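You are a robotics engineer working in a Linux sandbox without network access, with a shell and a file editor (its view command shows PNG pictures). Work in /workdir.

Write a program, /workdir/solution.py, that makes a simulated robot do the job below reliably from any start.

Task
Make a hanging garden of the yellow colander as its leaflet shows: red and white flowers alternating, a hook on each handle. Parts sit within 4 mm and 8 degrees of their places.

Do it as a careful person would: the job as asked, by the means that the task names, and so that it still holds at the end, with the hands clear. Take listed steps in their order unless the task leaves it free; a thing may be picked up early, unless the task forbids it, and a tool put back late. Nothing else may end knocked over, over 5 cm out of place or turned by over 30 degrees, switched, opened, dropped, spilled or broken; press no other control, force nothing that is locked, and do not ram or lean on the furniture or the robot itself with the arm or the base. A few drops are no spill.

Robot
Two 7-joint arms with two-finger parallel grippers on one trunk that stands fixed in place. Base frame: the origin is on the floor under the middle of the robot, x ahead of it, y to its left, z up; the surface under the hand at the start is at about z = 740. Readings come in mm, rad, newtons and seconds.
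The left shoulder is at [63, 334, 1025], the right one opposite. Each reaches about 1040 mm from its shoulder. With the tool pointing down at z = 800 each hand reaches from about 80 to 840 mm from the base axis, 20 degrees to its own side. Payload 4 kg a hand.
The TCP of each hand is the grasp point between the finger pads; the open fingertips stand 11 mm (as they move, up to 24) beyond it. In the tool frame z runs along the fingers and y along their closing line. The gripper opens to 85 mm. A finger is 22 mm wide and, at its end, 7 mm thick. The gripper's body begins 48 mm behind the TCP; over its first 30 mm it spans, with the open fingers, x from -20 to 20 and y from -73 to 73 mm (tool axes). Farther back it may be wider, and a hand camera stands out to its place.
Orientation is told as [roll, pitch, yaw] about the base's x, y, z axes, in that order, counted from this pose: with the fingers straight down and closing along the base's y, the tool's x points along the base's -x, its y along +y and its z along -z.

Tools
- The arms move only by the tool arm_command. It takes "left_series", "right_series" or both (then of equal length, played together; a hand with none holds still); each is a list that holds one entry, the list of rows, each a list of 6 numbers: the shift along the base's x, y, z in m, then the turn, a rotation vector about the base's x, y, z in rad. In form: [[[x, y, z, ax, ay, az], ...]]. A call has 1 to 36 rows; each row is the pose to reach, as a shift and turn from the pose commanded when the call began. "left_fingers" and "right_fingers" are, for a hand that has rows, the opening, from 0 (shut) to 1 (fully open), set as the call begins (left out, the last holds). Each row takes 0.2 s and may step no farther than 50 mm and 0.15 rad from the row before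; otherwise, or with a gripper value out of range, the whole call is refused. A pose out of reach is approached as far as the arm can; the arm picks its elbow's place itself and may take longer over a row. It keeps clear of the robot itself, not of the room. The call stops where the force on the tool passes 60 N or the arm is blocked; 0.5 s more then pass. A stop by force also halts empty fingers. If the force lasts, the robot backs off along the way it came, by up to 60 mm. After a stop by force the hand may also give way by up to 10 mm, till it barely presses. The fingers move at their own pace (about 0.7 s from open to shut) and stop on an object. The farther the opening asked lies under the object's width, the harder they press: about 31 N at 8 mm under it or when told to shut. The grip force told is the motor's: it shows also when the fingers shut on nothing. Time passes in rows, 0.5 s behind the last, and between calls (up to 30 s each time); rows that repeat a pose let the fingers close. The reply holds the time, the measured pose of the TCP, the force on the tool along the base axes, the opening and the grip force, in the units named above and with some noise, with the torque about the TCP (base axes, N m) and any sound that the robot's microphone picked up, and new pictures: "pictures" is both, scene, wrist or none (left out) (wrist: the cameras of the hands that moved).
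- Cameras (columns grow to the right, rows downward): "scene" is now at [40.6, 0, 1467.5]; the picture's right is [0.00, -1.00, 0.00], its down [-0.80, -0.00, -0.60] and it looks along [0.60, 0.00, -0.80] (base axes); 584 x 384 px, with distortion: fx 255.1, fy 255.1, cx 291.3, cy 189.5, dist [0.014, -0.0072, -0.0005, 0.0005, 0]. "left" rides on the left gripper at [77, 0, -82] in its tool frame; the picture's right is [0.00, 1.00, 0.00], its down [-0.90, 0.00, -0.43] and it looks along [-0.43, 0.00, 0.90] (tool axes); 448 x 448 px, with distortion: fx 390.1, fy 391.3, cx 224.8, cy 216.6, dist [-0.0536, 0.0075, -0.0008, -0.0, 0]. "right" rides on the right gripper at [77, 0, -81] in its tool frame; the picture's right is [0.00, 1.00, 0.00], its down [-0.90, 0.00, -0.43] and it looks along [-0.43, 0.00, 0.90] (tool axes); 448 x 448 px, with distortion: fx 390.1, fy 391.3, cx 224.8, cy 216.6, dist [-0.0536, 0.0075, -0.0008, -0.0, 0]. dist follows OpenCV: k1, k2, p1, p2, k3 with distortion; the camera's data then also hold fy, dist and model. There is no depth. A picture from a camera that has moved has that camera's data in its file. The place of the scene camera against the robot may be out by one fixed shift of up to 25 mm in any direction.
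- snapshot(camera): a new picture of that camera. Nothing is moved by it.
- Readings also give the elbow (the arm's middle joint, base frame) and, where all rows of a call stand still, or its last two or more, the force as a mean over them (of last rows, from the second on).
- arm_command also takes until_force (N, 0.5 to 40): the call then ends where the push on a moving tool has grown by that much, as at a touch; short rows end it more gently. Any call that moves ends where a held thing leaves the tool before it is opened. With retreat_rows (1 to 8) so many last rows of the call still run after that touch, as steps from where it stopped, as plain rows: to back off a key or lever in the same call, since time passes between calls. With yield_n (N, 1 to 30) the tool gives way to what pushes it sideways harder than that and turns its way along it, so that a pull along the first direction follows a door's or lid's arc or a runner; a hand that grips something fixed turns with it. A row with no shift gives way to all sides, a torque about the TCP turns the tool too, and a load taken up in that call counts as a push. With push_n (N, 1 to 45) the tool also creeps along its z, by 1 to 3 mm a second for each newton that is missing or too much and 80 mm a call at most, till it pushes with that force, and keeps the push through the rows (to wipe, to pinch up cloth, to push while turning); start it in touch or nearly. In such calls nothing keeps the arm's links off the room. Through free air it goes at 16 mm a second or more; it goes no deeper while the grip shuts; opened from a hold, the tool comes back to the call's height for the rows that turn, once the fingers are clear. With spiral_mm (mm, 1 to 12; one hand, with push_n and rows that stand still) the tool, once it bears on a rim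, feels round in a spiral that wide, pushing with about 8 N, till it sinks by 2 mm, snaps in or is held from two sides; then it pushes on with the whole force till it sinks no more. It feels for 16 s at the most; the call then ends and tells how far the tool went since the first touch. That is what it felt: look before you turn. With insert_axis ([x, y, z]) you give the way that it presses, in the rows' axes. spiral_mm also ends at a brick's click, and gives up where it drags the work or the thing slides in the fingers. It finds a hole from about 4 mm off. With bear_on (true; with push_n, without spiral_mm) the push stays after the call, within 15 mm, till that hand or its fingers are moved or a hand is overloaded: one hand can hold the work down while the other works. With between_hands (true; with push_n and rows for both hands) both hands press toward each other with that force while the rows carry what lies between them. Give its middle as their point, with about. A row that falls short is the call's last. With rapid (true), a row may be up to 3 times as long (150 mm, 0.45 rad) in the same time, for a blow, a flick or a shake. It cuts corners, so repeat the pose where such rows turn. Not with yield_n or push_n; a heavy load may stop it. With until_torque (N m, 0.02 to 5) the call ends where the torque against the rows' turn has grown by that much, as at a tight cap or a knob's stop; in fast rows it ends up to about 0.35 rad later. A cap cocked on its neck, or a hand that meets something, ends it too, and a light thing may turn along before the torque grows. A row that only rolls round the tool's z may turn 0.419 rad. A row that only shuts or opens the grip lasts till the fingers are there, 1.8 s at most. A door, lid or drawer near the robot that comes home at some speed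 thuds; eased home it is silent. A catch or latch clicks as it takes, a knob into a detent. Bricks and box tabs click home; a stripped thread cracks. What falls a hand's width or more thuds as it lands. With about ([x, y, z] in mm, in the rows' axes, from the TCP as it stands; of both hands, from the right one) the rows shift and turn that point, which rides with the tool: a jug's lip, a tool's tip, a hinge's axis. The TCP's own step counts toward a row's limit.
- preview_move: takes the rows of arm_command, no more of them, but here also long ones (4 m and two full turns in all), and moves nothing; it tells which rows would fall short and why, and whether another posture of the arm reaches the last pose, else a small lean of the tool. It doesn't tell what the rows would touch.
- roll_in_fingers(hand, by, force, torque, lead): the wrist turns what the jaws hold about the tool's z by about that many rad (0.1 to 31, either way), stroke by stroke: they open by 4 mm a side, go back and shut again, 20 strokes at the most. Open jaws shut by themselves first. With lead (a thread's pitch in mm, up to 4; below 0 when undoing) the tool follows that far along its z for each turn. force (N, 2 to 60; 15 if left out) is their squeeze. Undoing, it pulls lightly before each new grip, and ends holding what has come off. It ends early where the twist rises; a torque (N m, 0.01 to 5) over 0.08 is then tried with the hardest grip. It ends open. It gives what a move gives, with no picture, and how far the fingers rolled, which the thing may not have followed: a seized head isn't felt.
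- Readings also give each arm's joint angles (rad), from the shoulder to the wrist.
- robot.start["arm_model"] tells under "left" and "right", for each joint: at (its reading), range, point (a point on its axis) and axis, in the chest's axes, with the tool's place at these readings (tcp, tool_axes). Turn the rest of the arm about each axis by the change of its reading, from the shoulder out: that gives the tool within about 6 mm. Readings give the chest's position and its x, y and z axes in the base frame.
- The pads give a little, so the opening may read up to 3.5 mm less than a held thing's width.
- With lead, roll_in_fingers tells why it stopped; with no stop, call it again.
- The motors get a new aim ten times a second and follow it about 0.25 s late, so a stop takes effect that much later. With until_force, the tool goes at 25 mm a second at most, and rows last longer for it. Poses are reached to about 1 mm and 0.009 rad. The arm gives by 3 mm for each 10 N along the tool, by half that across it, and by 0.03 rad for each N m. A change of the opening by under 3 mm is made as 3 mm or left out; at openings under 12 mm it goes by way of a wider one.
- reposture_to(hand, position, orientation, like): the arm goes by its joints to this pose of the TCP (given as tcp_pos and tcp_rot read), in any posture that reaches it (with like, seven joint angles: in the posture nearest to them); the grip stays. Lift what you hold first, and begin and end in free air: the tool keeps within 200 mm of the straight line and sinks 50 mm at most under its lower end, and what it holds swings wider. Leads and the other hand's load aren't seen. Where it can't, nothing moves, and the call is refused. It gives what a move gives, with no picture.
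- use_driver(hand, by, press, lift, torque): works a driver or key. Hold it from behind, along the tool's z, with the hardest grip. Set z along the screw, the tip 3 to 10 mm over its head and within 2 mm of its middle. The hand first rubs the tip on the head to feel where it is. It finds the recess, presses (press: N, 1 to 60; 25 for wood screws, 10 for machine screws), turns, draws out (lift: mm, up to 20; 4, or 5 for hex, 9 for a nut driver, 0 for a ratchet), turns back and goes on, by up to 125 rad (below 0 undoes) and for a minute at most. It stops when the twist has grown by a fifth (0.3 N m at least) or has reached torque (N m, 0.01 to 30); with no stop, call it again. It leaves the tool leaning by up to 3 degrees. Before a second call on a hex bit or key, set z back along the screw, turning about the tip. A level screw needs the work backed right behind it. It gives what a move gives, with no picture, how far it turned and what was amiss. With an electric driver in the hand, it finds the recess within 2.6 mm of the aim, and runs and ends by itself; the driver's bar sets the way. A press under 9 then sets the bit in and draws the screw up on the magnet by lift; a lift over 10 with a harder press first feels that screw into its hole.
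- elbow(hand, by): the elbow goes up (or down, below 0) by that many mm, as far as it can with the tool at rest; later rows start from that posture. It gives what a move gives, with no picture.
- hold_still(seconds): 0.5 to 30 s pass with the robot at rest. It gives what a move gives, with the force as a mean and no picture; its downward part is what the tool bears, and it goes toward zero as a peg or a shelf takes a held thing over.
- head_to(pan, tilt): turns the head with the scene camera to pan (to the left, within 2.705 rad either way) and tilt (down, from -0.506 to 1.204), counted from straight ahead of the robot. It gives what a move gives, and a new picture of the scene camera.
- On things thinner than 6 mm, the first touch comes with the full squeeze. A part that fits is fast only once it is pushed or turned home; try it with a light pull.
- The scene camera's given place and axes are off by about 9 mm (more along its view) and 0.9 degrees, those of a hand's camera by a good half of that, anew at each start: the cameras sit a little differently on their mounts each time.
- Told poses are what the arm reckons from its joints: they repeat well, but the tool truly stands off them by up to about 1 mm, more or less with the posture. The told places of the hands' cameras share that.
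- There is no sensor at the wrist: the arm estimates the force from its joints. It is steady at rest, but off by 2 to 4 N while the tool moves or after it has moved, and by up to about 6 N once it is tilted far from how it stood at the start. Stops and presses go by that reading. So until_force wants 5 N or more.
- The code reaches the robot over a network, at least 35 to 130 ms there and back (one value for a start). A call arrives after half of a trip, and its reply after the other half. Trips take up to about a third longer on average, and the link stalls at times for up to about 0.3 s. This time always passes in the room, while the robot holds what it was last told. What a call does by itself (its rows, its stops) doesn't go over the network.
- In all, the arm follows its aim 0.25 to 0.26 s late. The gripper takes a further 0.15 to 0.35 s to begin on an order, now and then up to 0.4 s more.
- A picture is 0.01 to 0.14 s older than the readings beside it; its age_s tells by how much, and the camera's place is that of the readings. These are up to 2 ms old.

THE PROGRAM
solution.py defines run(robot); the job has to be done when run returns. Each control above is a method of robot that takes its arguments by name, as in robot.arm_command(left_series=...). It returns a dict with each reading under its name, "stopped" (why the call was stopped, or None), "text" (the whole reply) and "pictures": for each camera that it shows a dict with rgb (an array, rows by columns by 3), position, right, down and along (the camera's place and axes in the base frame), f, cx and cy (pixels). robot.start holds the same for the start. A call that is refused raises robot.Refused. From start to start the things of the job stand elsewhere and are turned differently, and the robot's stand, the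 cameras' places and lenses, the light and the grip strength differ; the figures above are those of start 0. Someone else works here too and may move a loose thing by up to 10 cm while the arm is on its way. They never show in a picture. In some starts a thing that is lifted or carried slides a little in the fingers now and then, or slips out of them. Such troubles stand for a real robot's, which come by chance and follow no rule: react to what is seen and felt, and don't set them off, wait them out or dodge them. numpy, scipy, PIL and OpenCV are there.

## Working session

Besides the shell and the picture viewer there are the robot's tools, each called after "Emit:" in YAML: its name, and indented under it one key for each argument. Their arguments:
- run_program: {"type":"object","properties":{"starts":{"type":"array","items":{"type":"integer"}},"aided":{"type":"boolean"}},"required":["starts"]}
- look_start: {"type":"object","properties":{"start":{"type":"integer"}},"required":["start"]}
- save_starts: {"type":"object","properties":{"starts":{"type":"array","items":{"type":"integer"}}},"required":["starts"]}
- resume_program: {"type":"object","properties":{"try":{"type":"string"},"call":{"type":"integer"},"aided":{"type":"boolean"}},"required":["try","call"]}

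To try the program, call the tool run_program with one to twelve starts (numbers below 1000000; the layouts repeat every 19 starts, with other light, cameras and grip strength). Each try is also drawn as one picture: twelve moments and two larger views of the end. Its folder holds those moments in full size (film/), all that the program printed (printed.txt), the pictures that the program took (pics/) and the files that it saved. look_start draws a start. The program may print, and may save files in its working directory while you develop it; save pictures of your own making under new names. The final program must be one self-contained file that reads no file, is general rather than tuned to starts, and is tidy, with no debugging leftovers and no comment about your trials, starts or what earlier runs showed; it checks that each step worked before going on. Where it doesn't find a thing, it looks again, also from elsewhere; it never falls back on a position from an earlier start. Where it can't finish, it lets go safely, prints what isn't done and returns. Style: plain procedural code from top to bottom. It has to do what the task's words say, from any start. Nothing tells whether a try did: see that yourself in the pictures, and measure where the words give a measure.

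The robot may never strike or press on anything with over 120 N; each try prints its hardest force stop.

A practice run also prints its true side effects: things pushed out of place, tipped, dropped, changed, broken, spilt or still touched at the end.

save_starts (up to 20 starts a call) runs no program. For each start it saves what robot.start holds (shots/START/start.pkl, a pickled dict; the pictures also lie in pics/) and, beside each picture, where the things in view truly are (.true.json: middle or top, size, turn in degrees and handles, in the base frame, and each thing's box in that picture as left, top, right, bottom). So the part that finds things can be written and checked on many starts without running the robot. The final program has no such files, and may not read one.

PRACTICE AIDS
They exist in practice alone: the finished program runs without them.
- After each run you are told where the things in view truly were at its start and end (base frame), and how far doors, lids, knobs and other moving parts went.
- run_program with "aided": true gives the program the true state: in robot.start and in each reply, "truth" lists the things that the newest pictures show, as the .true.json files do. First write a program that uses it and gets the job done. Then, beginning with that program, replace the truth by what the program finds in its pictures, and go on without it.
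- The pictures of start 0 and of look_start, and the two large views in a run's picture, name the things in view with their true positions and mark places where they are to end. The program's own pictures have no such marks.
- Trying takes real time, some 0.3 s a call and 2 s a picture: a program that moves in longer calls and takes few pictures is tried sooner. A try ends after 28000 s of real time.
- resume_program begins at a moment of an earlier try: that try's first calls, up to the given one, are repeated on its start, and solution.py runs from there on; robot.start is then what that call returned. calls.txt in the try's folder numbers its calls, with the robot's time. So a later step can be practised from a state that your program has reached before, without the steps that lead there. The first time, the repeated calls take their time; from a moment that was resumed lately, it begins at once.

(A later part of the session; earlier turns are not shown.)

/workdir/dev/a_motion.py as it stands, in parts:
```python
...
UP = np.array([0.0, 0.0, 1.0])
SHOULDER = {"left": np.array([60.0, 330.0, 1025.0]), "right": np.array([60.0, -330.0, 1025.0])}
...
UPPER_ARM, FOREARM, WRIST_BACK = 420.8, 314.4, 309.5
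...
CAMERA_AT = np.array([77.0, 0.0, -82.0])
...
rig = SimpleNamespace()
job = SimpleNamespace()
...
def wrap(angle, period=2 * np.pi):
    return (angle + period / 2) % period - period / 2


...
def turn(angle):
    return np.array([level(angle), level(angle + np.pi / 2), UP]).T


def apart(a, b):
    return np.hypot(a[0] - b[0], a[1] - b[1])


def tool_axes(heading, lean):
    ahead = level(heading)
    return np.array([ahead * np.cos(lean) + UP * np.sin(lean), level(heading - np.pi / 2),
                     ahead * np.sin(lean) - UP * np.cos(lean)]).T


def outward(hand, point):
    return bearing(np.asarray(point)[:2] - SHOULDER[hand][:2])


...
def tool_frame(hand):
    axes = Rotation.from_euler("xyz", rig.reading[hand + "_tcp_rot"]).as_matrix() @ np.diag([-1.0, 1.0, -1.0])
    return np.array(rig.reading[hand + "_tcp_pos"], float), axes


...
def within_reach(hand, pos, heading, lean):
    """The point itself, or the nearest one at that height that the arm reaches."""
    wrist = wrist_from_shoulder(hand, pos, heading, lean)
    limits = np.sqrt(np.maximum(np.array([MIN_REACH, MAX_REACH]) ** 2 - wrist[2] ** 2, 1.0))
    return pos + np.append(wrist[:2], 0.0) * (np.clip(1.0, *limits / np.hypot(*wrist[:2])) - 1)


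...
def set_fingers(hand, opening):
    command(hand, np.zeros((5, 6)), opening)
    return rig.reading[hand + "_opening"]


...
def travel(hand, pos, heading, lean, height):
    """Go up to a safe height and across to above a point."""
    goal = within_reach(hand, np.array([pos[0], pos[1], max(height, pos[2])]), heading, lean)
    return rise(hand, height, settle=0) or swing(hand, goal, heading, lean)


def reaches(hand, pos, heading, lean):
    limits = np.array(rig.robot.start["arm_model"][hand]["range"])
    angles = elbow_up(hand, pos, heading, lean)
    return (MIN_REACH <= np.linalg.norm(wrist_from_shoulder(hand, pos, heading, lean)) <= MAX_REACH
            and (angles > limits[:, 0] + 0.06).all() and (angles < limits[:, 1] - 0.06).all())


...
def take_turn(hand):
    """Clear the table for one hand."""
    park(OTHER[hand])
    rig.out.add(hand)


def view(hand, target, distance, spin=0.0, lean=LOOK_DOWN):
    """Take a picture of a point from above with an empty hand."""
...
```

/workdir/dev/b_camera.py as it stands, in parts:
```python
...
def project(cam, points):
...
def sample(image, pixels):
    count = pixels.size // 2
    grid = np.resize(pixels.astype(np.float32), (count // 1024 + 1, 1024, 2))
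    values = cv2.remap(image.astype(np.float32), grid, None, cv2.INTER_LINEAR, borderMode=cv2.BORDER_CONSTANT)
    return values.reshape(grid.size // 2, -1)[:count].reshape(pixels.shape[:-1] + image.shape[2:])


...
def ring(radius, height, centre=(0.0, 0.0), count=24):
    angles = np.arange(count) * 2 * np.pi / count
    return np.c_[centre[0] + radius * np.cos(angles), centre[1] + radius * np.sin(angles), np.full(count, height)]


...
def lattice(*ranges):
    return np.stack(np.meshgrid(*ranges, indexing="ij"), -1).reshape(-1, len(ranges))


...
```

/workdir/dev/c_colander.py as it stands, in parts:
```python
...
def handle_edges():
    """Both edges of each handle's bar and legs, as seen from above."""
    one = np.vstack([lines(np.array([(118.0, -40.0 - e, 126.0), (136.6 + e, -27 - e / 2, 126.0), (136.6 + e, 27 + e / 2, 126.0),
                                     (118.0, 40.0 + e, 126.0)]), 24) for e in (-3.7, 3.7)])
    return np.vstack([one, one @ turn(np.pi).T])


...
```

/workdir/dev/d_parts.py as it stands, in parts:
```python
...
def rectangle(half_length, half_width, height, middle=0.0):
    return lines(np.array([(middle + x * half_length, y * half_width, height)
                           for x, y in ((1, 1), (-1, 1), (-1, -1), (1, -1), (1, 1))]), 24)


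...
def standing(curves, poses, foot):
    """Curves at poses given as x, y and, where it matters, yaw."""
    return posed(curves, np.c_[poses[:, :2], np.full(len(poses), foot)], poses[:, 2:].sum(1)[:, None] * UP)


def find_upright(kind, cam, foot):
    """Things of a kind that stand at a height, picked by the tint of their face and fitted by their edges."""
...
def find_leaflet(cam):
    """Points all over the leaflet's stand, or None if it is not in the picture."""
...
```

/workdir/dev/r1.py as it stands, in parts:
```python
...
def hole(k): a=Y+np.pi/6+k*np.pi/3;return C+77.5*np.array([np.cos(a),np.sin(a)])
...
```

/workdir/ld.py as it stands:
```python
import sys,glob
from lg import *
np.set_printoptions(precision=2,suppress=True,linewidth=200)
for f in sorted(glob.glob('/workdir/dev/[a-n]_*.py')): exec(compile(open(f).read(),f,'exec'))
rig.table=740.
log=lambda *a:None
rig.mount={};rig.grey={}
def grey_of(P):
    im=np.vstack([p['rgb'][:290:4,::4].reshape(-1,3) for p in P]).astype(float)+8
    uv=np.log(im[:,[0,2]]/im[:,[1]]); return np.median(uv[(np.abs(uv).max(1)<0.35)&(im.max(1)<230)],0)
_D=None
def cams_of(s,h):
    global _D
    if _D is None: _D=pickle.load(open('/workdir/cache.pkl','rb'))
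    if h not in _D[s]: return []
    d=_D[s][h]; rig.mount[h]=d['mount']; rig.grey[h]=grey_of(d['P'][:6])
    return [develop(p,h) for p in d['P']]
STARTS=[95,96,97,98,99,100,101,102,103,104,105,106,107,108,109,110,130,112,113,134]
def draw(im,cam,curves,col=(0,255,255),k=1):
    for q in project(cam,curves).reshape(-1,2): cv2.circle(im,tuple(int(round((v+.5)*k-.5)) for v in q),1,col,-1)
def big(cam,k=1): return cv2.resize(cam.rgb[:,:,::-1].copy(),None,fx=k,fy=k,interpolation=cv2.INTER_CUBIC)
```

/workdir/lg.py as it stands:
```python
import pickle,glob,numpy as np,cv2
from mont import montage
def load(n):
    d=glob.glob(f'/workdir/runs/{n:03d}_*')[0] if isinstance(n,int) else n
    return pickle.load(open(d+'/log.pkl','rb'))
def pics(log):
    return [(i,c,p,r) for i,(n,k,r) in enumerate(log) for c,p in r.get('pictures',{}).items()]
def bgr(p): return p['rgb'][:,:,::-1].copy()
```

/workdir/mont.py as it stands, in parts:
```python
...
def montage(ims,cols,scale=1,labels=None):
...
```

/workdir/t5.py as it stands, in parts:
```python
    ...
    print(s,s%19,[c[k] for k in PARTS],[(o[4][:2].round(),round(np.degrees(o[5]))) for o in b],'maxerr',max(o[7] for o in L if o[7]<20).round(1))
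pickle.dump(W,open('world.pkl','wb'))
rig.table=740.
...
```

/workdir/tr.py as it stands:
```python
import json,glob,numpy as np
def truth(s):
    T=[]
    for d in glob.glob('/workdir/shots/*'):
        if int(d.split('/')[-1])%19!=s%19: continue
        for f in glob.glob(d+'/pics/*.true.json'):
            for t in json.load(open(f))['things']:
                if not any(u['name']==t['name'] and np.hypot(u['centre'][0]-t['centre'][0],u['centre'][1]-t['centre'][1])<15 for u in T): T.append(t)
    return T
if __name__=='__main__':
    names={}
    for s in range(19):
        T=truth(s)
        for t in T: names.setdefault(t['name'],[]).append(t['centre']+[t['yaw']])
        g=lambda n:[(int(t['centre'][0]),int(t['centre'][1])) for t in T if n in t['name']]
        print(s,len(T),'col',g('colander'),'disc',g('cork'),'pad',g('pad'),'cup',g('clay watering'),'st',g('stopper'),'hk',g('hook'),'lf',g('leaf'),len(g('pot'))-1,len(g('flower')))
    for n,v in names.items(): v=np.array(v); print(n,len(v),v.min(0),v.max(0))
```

View /workdir/v/a.png

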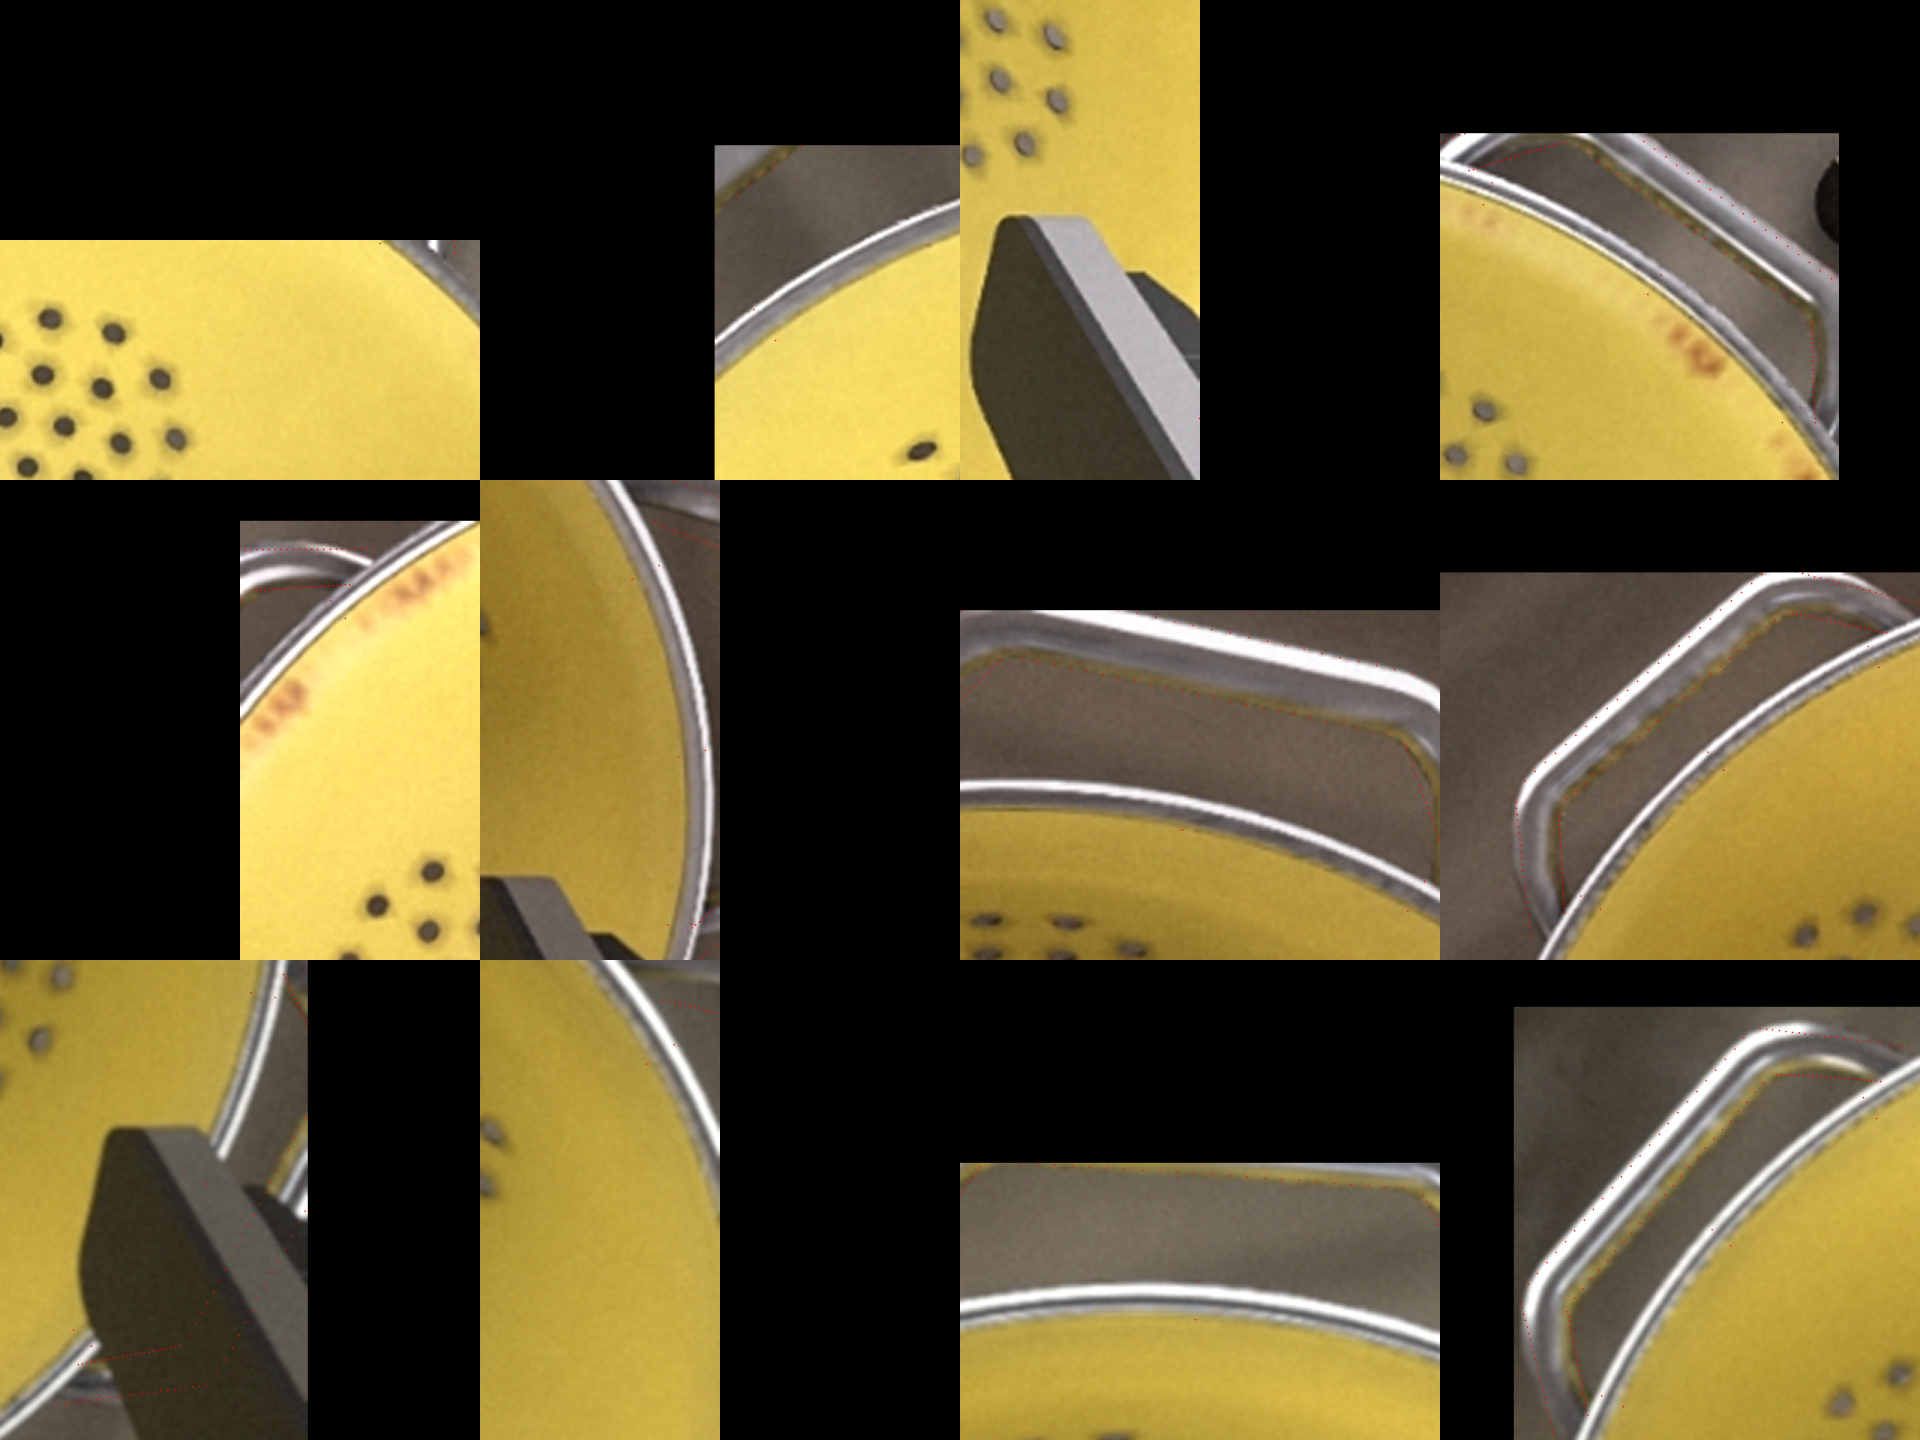

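```bash
cd /workdir; cat > dev/e_plan.py <<'E'

# ---------------------------------------------------------------- what stands where

def column(at, radius, height):
    count = max(8, int(radius * 0.8))
    return at + np.vstack([ring(radius, z, count=count) for z in np.linspace(0, height, int(height / 13) + 2)]
                          + [ring(radius / 2, height, count=count // 2)])


def surface(thing):
    if thing.kind == "block":
        return standing(np.vstack([rectangle(65, 18, 24)[:, ::2], rectangle(45, 3, 57)[:, ::2]]).reshape(-1, 3),
                        np.array([(*thing.at[:2], thing.yaw)]), thing.at[2])[0]
    return column(thing.at, PARTS[thing.kind].radius, PARTS[thing.kind].height)


def seat_of(kind, hole=None):
    return job.at + (0 if hole is None else turn(job.yaw + job.twist) @ HOLES[hole]) + PARTS[kind].seat * UP


def colander_surface():
    wall = [ring(radius, z, count=70) for radius, z in ((72, 51), (89, 69), (102, 89), (111, 108), (117, 130))]
    handles = np.vstack([handle_edges()[:, ::5].reshape(-1, 3) * (1, 1, share) for share in (0.3, 0.55, 0.8, 1.03)])
    return job.at + np.vstack(wall + [column(0, 121, 131), handles @ turn(job.yaw).T])


def obstacles(without=None, hole=-1):
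    """Points on all that is known to stand about, but for one loose thing or what is planted in one hole."""
    planted = [column(seat_of(kind, k), PARTS[kind].radius, PARTS[kind].height)
               for kind, k in job.done if k != hole and kind not in ("pad", "disc")]
    return np.vstack([job.leaflet, colander_surface()] + planted
                     + [surface(thing) for thing in job.loose if thing is not without])


def note_things(cam, kinds=tuple(PARTS)):
    """Enter the upright things of a picture in the list of loose things, and return them."""
    found = [thing for kind in kinds for thing in find_upright(kind, cam, rig.table) if apart(thing.at, job.at) > 95]
    for thing in sorted(found, key=lambda thing: thing.score):
        job.loose = [old for old in job.loose if apart(old.at, thing.at) > 36 + 40 * (old.kind == thing.kind in ("disc", "block"))]
        job.loose.append(thing)
    return found


def find_clutter(cams):
    """Points that some picture shows as coloured but unknown, and that none shows as bare table."""
    cells = lattice(np.arange(250, 1000, 14), np.arange(-800, 800, 14), rig.table + np.array([30, 60, 90, 120]))
    coloured_in, bare_in = np.zeros((2, len(cells)))
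    for cam in cams:
        tinted = np.abs(cam.tint).max(2) > 0.2
        known = np.zeros(tinted.shape, np.uint8)
        known[260:, :95] = known[260:, 353:] = 1
        for points in [job.leaflet, colander_surface()] + [surface(thing) for thing in job.loose]:
            cv2.fillConvexPoly(known, cv2.convexHull(project(cam, points).astype(np.int32)), 1)
        unknown = cv2.dilate(known, np.ones((17, 17))) == 0
        pixels = project(cam, cells)
        coloured_in += sample(unknown & ndimage.binary_opening(tinted, iterations=2), pixels)
        bare_in += sample(unknown & ~ndimage.binary_dilation(tinted, iterations=3), pixels)
    return cells[(coloured_in > 0.5) & (bare_in < 0.5)]


def survey(hand):
    """Look over one hand's half of the table."""
    stops = {"left": ((470, 150, 0, 0.44), (780, 170, 0, 0.5), (780, 470, 0, 0.55), (470, 480, 0, 0.44)),
             "right": ((430, -70, 0, 0.44), (760, -70, 0, 0.5), (780, -340, 0, 0.55), (780, -560, -0.9, 0.85),
                       (440, -580, -1.5, 0.85), (430, -330, 0, 0.44))}
    take_turn(hand)
    set_fingers(hand, 85)
    cams = []
    for x, y, heading, lean in stops[hand]:
        cams.append(view(hand, np.array([x, y, rig.table]), 520, heading - outward(hand, (x, y)), lean))
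        note_things(cams[-1])
    return cams


def take_stock():
    for across in (0.7 * job.at[1], 200.0, -100.0):
        target = np.array([880.0, across, rig.table + 110])
        job.leaflet = find_leaflet(view("left", target, 560, -outward("left", target), 0.9))
        if job.leaflet is not None:
            break
    else:
        raise RuntimeError("the leaflet was not found")
    job.clutter = find_clutter(survey("right") + survey("left"))
    job.wall = min([-400.0] + [thing.at[1] for thing in job.loose]) - 115
    log('stock', [(t.kind, t.at[:2].round()) for t in job.loose], len(job.clutter))  #DEV


# ---------------------------------------------------------------- choosing how to hold the hand

def fingertip(opening):
    """How far the fingertips stand beyond the TCP."""
    return np.sqrt(57 ** 2 - (opening / 2 - 5) ** 2) - 31.9


def clearance(points, hand, pos, heading, lean, opening):
    """The least room between the hand and some points, at a pose and on the way up from it."""
    tip, half = fingertip(opening), opening / 2
    boxes = np.array([(-11, 11, half + 7, tip - 6, tip), (-11, 11, half + 13, tip - 42, tip - 6),
                      (-16, 16, half + 32, tip - 75, tip - 42), (-20, 20, 73, -100, -48), (-54, 66, 38, -160, -82),
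                      (66, 100, 20, -120, -83), (40, 80, 50, -162, -128), (-50, 50, 50, -370, -160)], np.float32).T[..., None]
    axes, room = tool_axes(heading, lean), 99.0
    for lift in (0, 60, 120, 180):
        place = within_reach(hand, pos + lift * UP, heading, lean)
        if len(points) and (lift == 0 or apart(place, pos) > 1):
            x, y, z = ((points - place) @ axes).astype(np.float32).T
            gaps = (np.maximum(np.maximum(boxes[0] - x, x - boxes[1]), 0) ** 2 + np.maximum(abs(y) - boxes[2], 0) ** 2
                    + np.maximum(np.maximum(boxes[3] - z, z - boxes[4]), 0) ** 2)
            room = min(room, np.sqrt(gaps.min()))
    return room


def best_attitude(hand, pose_at, attitudes, points, opening, lift):
    """Of some (heading, lean) pairs, the one with most room and least twist: (merit, position, heading, lean)."""
    best = (-np.inf, None, None, None)
    middle = pose_at(*attitudes[0])
    points, clutter = (cloud[np.linalg.norm((cloud - middle)[:, :2], axis=1) < 260] for cloud in (points, job.clutter))
    for heading, lean in sorted(attitudes, key=lambda pair: abs(wrap(pair[0] - outward(hand, middle)))):
        pos, spin = pose_at(heading, lean), abs(wrap(heading - outward(hand, middle)))
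        wrist, camera = pos - WRIST_BACK * tool_axes(heading, lean)[:, 2], pos + tool_axes(heading, lean) @ CAMERA_AT
        if (26 - 2 * spin > best[0] and spin < 2.7 and min(wrist[1] - 60, camera[1] - 30) > job.wall
                and all(reaches(hand, pos + up * UP, heading, lean) for up in (0, lift))):
            room = clearance(points, hand, pos, heading, lean, opening)
            merit = (min(room, 18) + min(room, 6) * 4 - 24 - 2 * spin
                     + min(clearance(clutter, hand, pos, heading, lean, opening), 20) * 0.4)
            best = max(best, (merit, pos, heading, lean), key=lambda choice: choice[0])
    return best


def grip_point(shape, foot, heading, lean):
    """Where the TCP goes to hold an upright thing whose foot is at a point."""
    beyond = (shape.grip - shape.low - 11 * np.sin(lean)) / np.cos(lean)
    return foot + shape.grip * UP + tool_axes(heading, lean)[:, 2] * (beyond - fingertip(shape.jaws[0]))


def plan_transfer(thing, hole):
    """The hand, the pose to take a thing with, and the heading to set it down with."""
    shape, seat = PARTS[thing.kind], seat_of(thing.kind, hole)
    here, there = obstacles(thing, hole if apart(thing.at, seat) < 30 else -1), obstacles(thing, hole)
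    around, plans = np.arange(0, 2 * np.pi, np.pi / 18), []
    for hand in sorted(SHOULDER, key=lambda hand: apart(SHOULDER[hand], thing.at) - 150 * (hand in rig.out)):
        for lean in (0.3, 0.15, 0.45, 0.0, 0.6, 0.72, 0.85):
            take = best_attitude(hand, lambda h, t: grip_point(shape, thing.at, h, t), [(h, lean) for h in around],
                                 here, shape.jaws[1], 90)
            if take[1] is None:
                continue
            headings = take[2] - thing.yaw + job.yaw + around[::6] if thing.kind == "disc" else around
            put = best_attitude(hand, lambda h, t: grip_point(shape, seat, h, t), [(h, lean) for h in headings],
                                there, shape.jaws[0] + 12, 90)
            if put[1] is not None:
                plans.append(SimpleNamespace(merit=take[0] + put[0] - 8 * abs(lean - 0.25), hand=hand, heading=take[2],
                                             lean=lean, put_heading=put[2], parts=(take[0], put[0])))
                if plans[-1].merit > 47:
                    break
        if plans and max(plan.merit for plan in plans) > 35:
            break
    return max(plans, key=lambda plan: plan.merit, default=None)


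def cross(hand, pos, heading, lean, radius=0.0, hang=0.0):
    """Travel to above a point, just clear of all on the way. A load has a radius and hangs below the TCP."""
    take_turn(hand)
    way = np.linspace(tool_frame(hand)[0][:2], pos[:2], 30)
    points = obstacles()
    near = points[cKDTree(way).query(points[:, :2])[0] < max(95, radius + 50), 2]
    return travel(hand, pos, heading, lean, near.max(initial=rig.table + 130) + 35 + max(hang, 35))
E
cat > t8.py <<'E'
from ld import *
import time,ld
from tr import truth
W=pickle.load(open('world.pkl','rb'))
rig.robot=SimpleNamespace(start=load(7)[0][2]);rig.out=set()
ims=[]
for s in STARTS:
    CL=cams_of(s,'left');CR=cams_of(s,'right')
    if not CL: continue
    t=[t for t in truth(s) if 'colander' in t['name']][0]
    job.at=np.array([*t['centre'][:2],740.]);job.yaw=np.radians(t['yaw']);job.twist=0;job.done=[]
    job.leaflet=find_leaflet(CL[10])
    job.loose=[SimpleNamespace(kind=o[3],at=o[4],yaw=o[5],score=o[6]) for o in W[s]]
    job.clutter=find_clutter(CR[6:]+CL[6:10]);job.wall=min([-400.0] + [thing.at[1] for thing in job.loose]) - 115
    im=np.full((300,560,3),255,np.uint8)
    for P,col in((obstacles(),(0,0,0)),(job.clutter,(0,0,255))):
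        for p in P: cv2.circle(im,(int(280-p[1]/3),int((1050-p[0])/3)),0 if col[2]==0 else 1+int(p[2]>820),col,-1)
    ims.append(im)
    t0=time.time();out=[]
    holes=sorted(range(6),key=lambda k:-apart(seat_of('pot',k),SHOULDER['right']))
    for kind,k in [('pad',None),('disc',None),('cup',None)]+[('pot',k) for k in holes]+[(('red','white')[k%2],k) for k in holes]+[('stopper',None)]:
        th=min([o for o in job.loose if o.kind==kind],key=lambda o:apart(o.at,SHOULDER['right']))
        p=plan_transfer(th,k)
        if p: rig.out={p.hand};out.append(f'{kind[:2]}{p.hand[0].upper()}{p.lean:.2f}/{p.parts[0]:.0f}/{p.parts[1]:.0f}'.replace('0.','.'))
        else: out.append(kind+' NONE')
        job.loose=[o for o in job.loose if o is not th];job.done.append((kind,k))
    print(s,round(time.time()-t0),' '.join(out))
cv2.imwrite('v/a.png',montage(ims,4,.85))
E
python - < t8.py
```

```text
95 2 paL.30/26/-16 diL.30/26/25 cuL.45/26/26 poR.30/26/15 poR.15/26/14 poR.45/25/18 poR.45/26/18 poR.60/23/22 poR.45/25/16 reR.30/24/26 whR.30/26/24 whR.30/25/23 reR.30/26/24 reR.85/16/25 whR.30/26/20 stL.30/26/26
97 1 paL.30/26/-16 diL.30/26/25 cuL.72/24/26 poR.30/24/16 poR.30/24/14 poR.30/26/14 poR.45/24/19 poR.45/24/19 poR.45/26/16 reR.30/26/25 whR.30/26/21 whR.30/26/23 reR.30/26/24 reR.30/26/25 whR.45/26/22 stL.30/26/26
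98 1 paL.30/26/-16 diL.30/26/25 cuL.30/26/26 poL.72/25/22 poR.30/25/14 poR.45/26/16 poR.45/26/18 poR.30/24/17 poR.72/25/20 reR.30/26/25 whR.30/26/20 whR.30/26/23 reR.30/26/24 reR.30/26/25 whR.45/26/22 stL.30/26/26
99 1 paL.30/26/-16 diL.30/26/25 cuL.72/25/26 poR.30/26/16 poR.30/26/14 poR.45/25/16 poR.30/26/16 poR.45/25/20 poR.45/26/17 whR.30/26/25 reR.30/26/21 reR.30/26/23 whR.30/26/24 whR.30/26/25 reR.45/26/22 stL.45/26/25
100 1 paL.45/25/-16 diL.30/26/25 cuL.30/26/26 poR.30/26/16 poR.45/25/16 poR.60/26/19 poR.45/25/18 poR.60/26/21 poR.60/25/13 reR.30/26/26 whR.30/26/23 whR.30/26/23 reR.30/26/24 reR.30/26/25 whR.45/26/22 stL.30/26/26
101 2 paL.30/26/-16 diL.30/26/26 cuL.30/26/26 poR.30/25/15 poR.30/26/15 poR.60/24/19 poR.45/23/18 poR.72/26/22 poR.60/25/18 reR.30/26/25 whR.30/26/24 whR.30/26/23 reR.30/26/24 reR.30/26/25 whR.45/26/22 stR.30/26/26
103 1 paL.30/26/-16 diL.30/26/25 cuL.30/26/26 poR.30/24/16 poR.30/26/14 poR.45/25/15 poR.60/26/20 poR.85/26/22 poR.30/26/14 reR.30/26/25 whR.30/25/21 whR.30/26/23 reR.30/26/24 reR.45/26/25 whR.45/26/22 stL.30/26/26
104 1 paL.30/26/-16 diL.30/26/25 cuL.30/26/26 poR.15/26/15 poR.45/26/16 poR.45/26/17 poR.72/26/21 poR.45/26/19 poR.45/23/16 whR.30/26/25 reR.30/26/23 reR.30/26/23 whR.30/24/24 whR.30/26/25 reR.45/26/21 stL.45/24/25
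105 2 paL.30/26/-16 diL.30/26/25 cuL.30/24/26 poR.30/26/16 poR.45/26/17 poR.45/23/17 poR.45/26/19 poR.45/26/19 poR.30/16/16 whR.30/23/26 reR.30/25/23 reR.30/26/23 whR.30/26/25 whR.45/26/24 reR.45/26/23 stL.30/26/26
106 1 paL.30/26/-16 diL.30/26/25 cuL.30/26/26 poR.30/26/15 poR.30/26/15 poR.45/24/17 poR.72/26/20 poR.72/25/22 poR.45/26/15 whR.30/26/25 reR.30/26/24 reR.30/26/23 whR.30/26/24 whR.30/26/25 reR.45/26/22 stL.30/26/26
107 2 paL.30/26/-16 diL.30/26/26 cuL.30/26/26 poR.30/26/15 poR.30/26/14 poR.60/25/19 poR.45/25/18 poR.45/26/20 poR.45/26/17 reR.30/25/26 whR.30/26/24 whR.30/26/24 reR.30/26/24 reR.30/26/26 whR.60/25/22 stR.60/26/22
108 1 paL.30/26/-16 diL.30/26/25 cuL.30/26/26 poR.15/26/15 poR.15/26/13 poR.45/26/17 poR.45/26/19 poR.45/26/20 poR.72/26/20 whR.30/26/25 reR.30/26/23 reR.30/26/23 whR.30/26/24 whR.60/26/25 reR.45/26/22 stL.30/25/26
109 1 paL.60/26/-16 diL.30/26/25 cuL.30/26/26 poR.15/26/15 poR.15/26/14 poR.60/25/20 poR.45/26/18 poR.45/24/20 poR.85/26/20 whR.30/26/26 reR.30/26/24 reR.30/26/24 whR.30/26/24 whR.30/26/26 reR.60/26/22 stL.30/26/26
110 1 paL.30/26/-16 diL.30/26/25 cuL.30/26/26 poR.00/26/15 poR.30/24/14 poR.45/26/17 poR.45/25/19 poR.45/26/19 poR.72/25/20 whR.30/23/26 reR.15/26/23 reR.30/26/23 whR.30/26/25 whR.30/26/25 reR.45/26/23 stL.30/26/26
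130 1 paL.15/23/-16 diL.30/26/25 cuL.30/26/26 poR.45/26/16 poR.60/25/14 poL.30/26/18 poL.45/26/16 poL.60/25/21 poL.85/25/19 whR.45/26/26 reR.60/26/21 reR.30/26/22 whR.30/26/22 whR.30/26/26 reR.30/26/21 stL.30/26/26
112 2 paL.30/24/-16 diL.30/26/25 cuL.30/26/26 poR.30/25/16 poR.45/26/17 poR.45/26/17 poR.45/26/19 poR.60/24/21 poR.45/24/17 whR.30/26/26 reR.30/26/23 reR.30/26/23 whR.30/26/24 whR.30/26/25 reR.45/26/22 stR.30/26/26
113 2 paL.30/26/-16 diL.30/26/25 cuL.30/26/26 poR.30/25/16 poL.45/24/16 poR.30/26/13 poR.60/26/20 poR.45/25/19 poR.85/25/21 whR.30/24/25 reR.30/26/21 reR.45/26/23 whR.30/26/24 whR.30/26/25 reR.45/26/22 stL.30/26/26
134 2 paL.45/-16/-16 diL.30/26/25 cuL.30/26/26 poR.30/25/15 poR.30/25/14 poR.45/26/18 poR.45/25/18 poR.45/25/20 poR.45/26/17 whR.30/26/26 reR.30/26/24 reR.30/26/24 whR.30/26/23 whR.45/26/25 reR.30/26/21 stL.15/15/26
```

View /workdir/v/a.png

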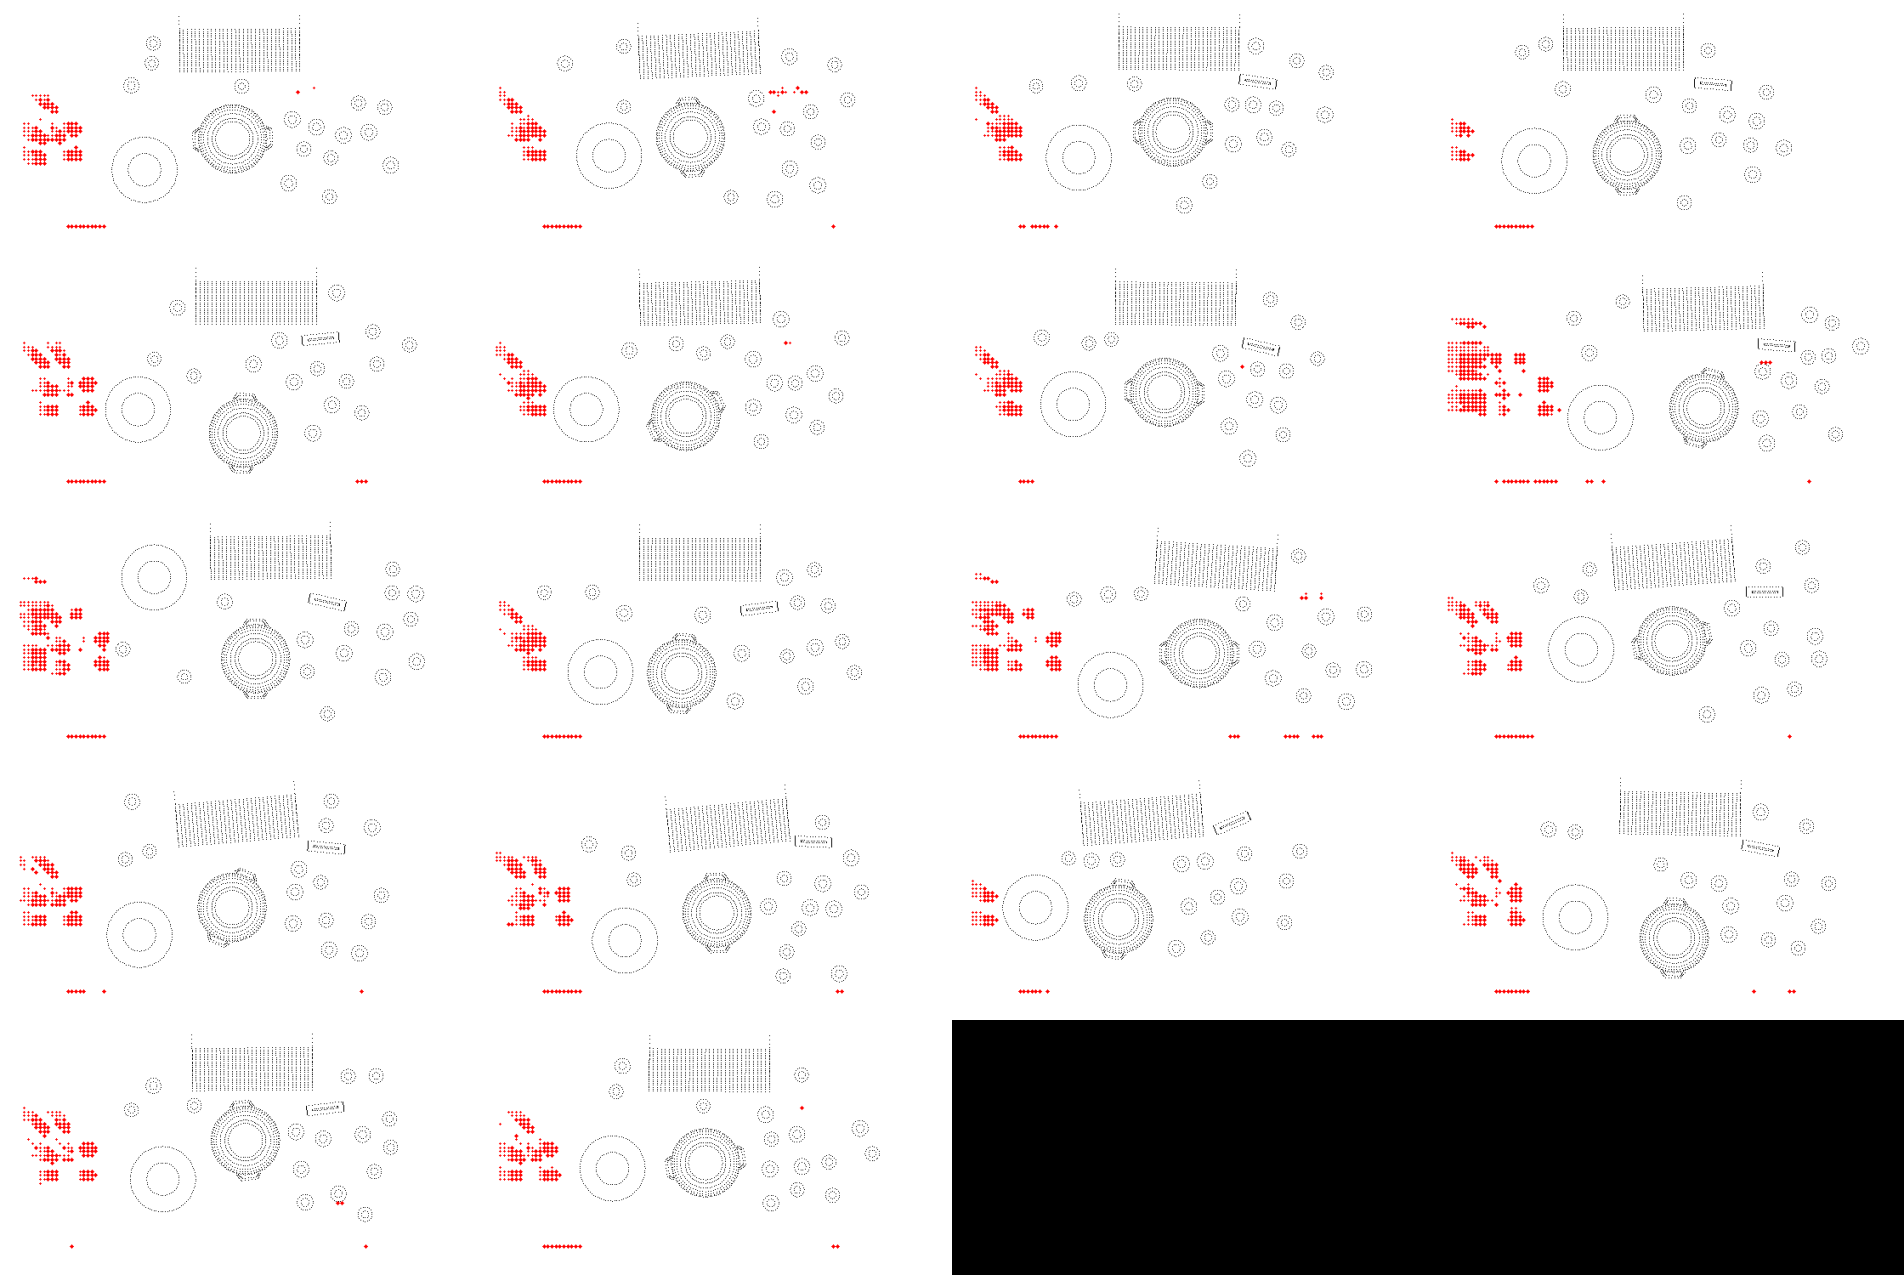

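```bash
cd /workdir; python - <<'E'
s=open('dev/e_plan.py').read()
s=s.replace('''    return at + np.vstack([ring(radius, z, count=count) for z in np.linspace(0, height, int(height / 13) + 2)]
                          + [ring(radius / 2, height, count=count // 2)])''','''    return at + np.vstack([ring(radius, z, count=count) for z in np.linspace(0, height, int(height / 13) + 2)]
                          + [ring(min(radius / 2, 26), height, count=12)] * lid)''').replace('def column(at, radius, height):','def column(at, radius, height, lid=True):').replace('column(0, 121, 131)','column(0, 121, 131, False)')
s=s.replace('''    return column(thing.at, PARTS[thing.kind].radius, PARTS[thing.kind].height)''','''    if thing.kind in ("disc", "stopper"):
        return np.vstack([column(thing.at, PARTS[thing.kind].radius, 10),
                          column(thing.at, PARTS[thing.kind].jaws[0] / 2, PARTS[thing.kind].height)])
    return column(thing.at, PARTS[thing.kind].radius, PARTS[thing.kind].height)''')
open('dev/e_plan.py','w').write(s)
E
cat > t9.py <<'E'
from ld import *
from tr import truth
W=pickle.load(open('world.pkl','rb'))
rig.robot=SimpleNamespace(start=load(7)[0][2]);rig.out=set()
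s=134;CL=cams_of(s,'left')
t=[t for t in truth(s) if 'colander' in t['name']][0]
job.at=np.array([*t['centre'][:2],740.]);job.yaw=np.radians(t['yaw']);job.twist=0;job.done=[]
job.leaflet=find_leaflet(CL[10])
job.loose=[SimpleNamespace(kind=o[3],at=o[4],yaw=o[5],score=o[6]) for o in W[s]]
print([(o.kind,o.at) for o in job.loose if o.kind in('pad','cup','stopper')])
th=[o for o in job.loose if o.kind=='pad'][0];P=obstacles(th)
for l in (.3,.38,.45,.52,.6,.72,.85):
    out=[]
    for h in np.radians(np.arange(-70,71,10)):
        pos=grip_point(PARTS['pad'],th.at,h,l)
        out.append('%3.0f%s'%(clearance(P,'left',pos,h,l,72),' *#'[int(reaches('left',pos,h,l))+int(reaches('left',pos+90*UP,h,l))]))
    print(l,''.join(out))
E
python - < t9.py
```

```text
[('cup', array([797.57, 345.  , 740.  ])), ('pad', array([887.75, 323.01, 740.  ])), ('stopper', array([745.61,  37.5 , 740.  ]))]
0.3   0   0   0   0   3   8   8   8   7   0   0   0   0   0   0 
0.38   0   0   0   0   3   2*  3#  3#  3#  2*  0   0   0   0   0 
0.45   0   0   0   0   0#  0#  0#  0#  0#  0#  0#  0   0   0   0 
0.52   0   0   0   0#  0#  0#  0#  0#  0#  0#  0#  0#  0   0   0 
0.6   0   0   0*  0#  0#  0#  0#  0#  0#  0#  0#  0#  0   0   0 
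0.72   0   0   0#  0#  0#  0#  0#  0#  0#  0#  0#  0#  0#  0   0 
0.85   0   0   0#  0#  0#  0#  0#  0#  0#  0#  0#  0#  0#  0   0 
```

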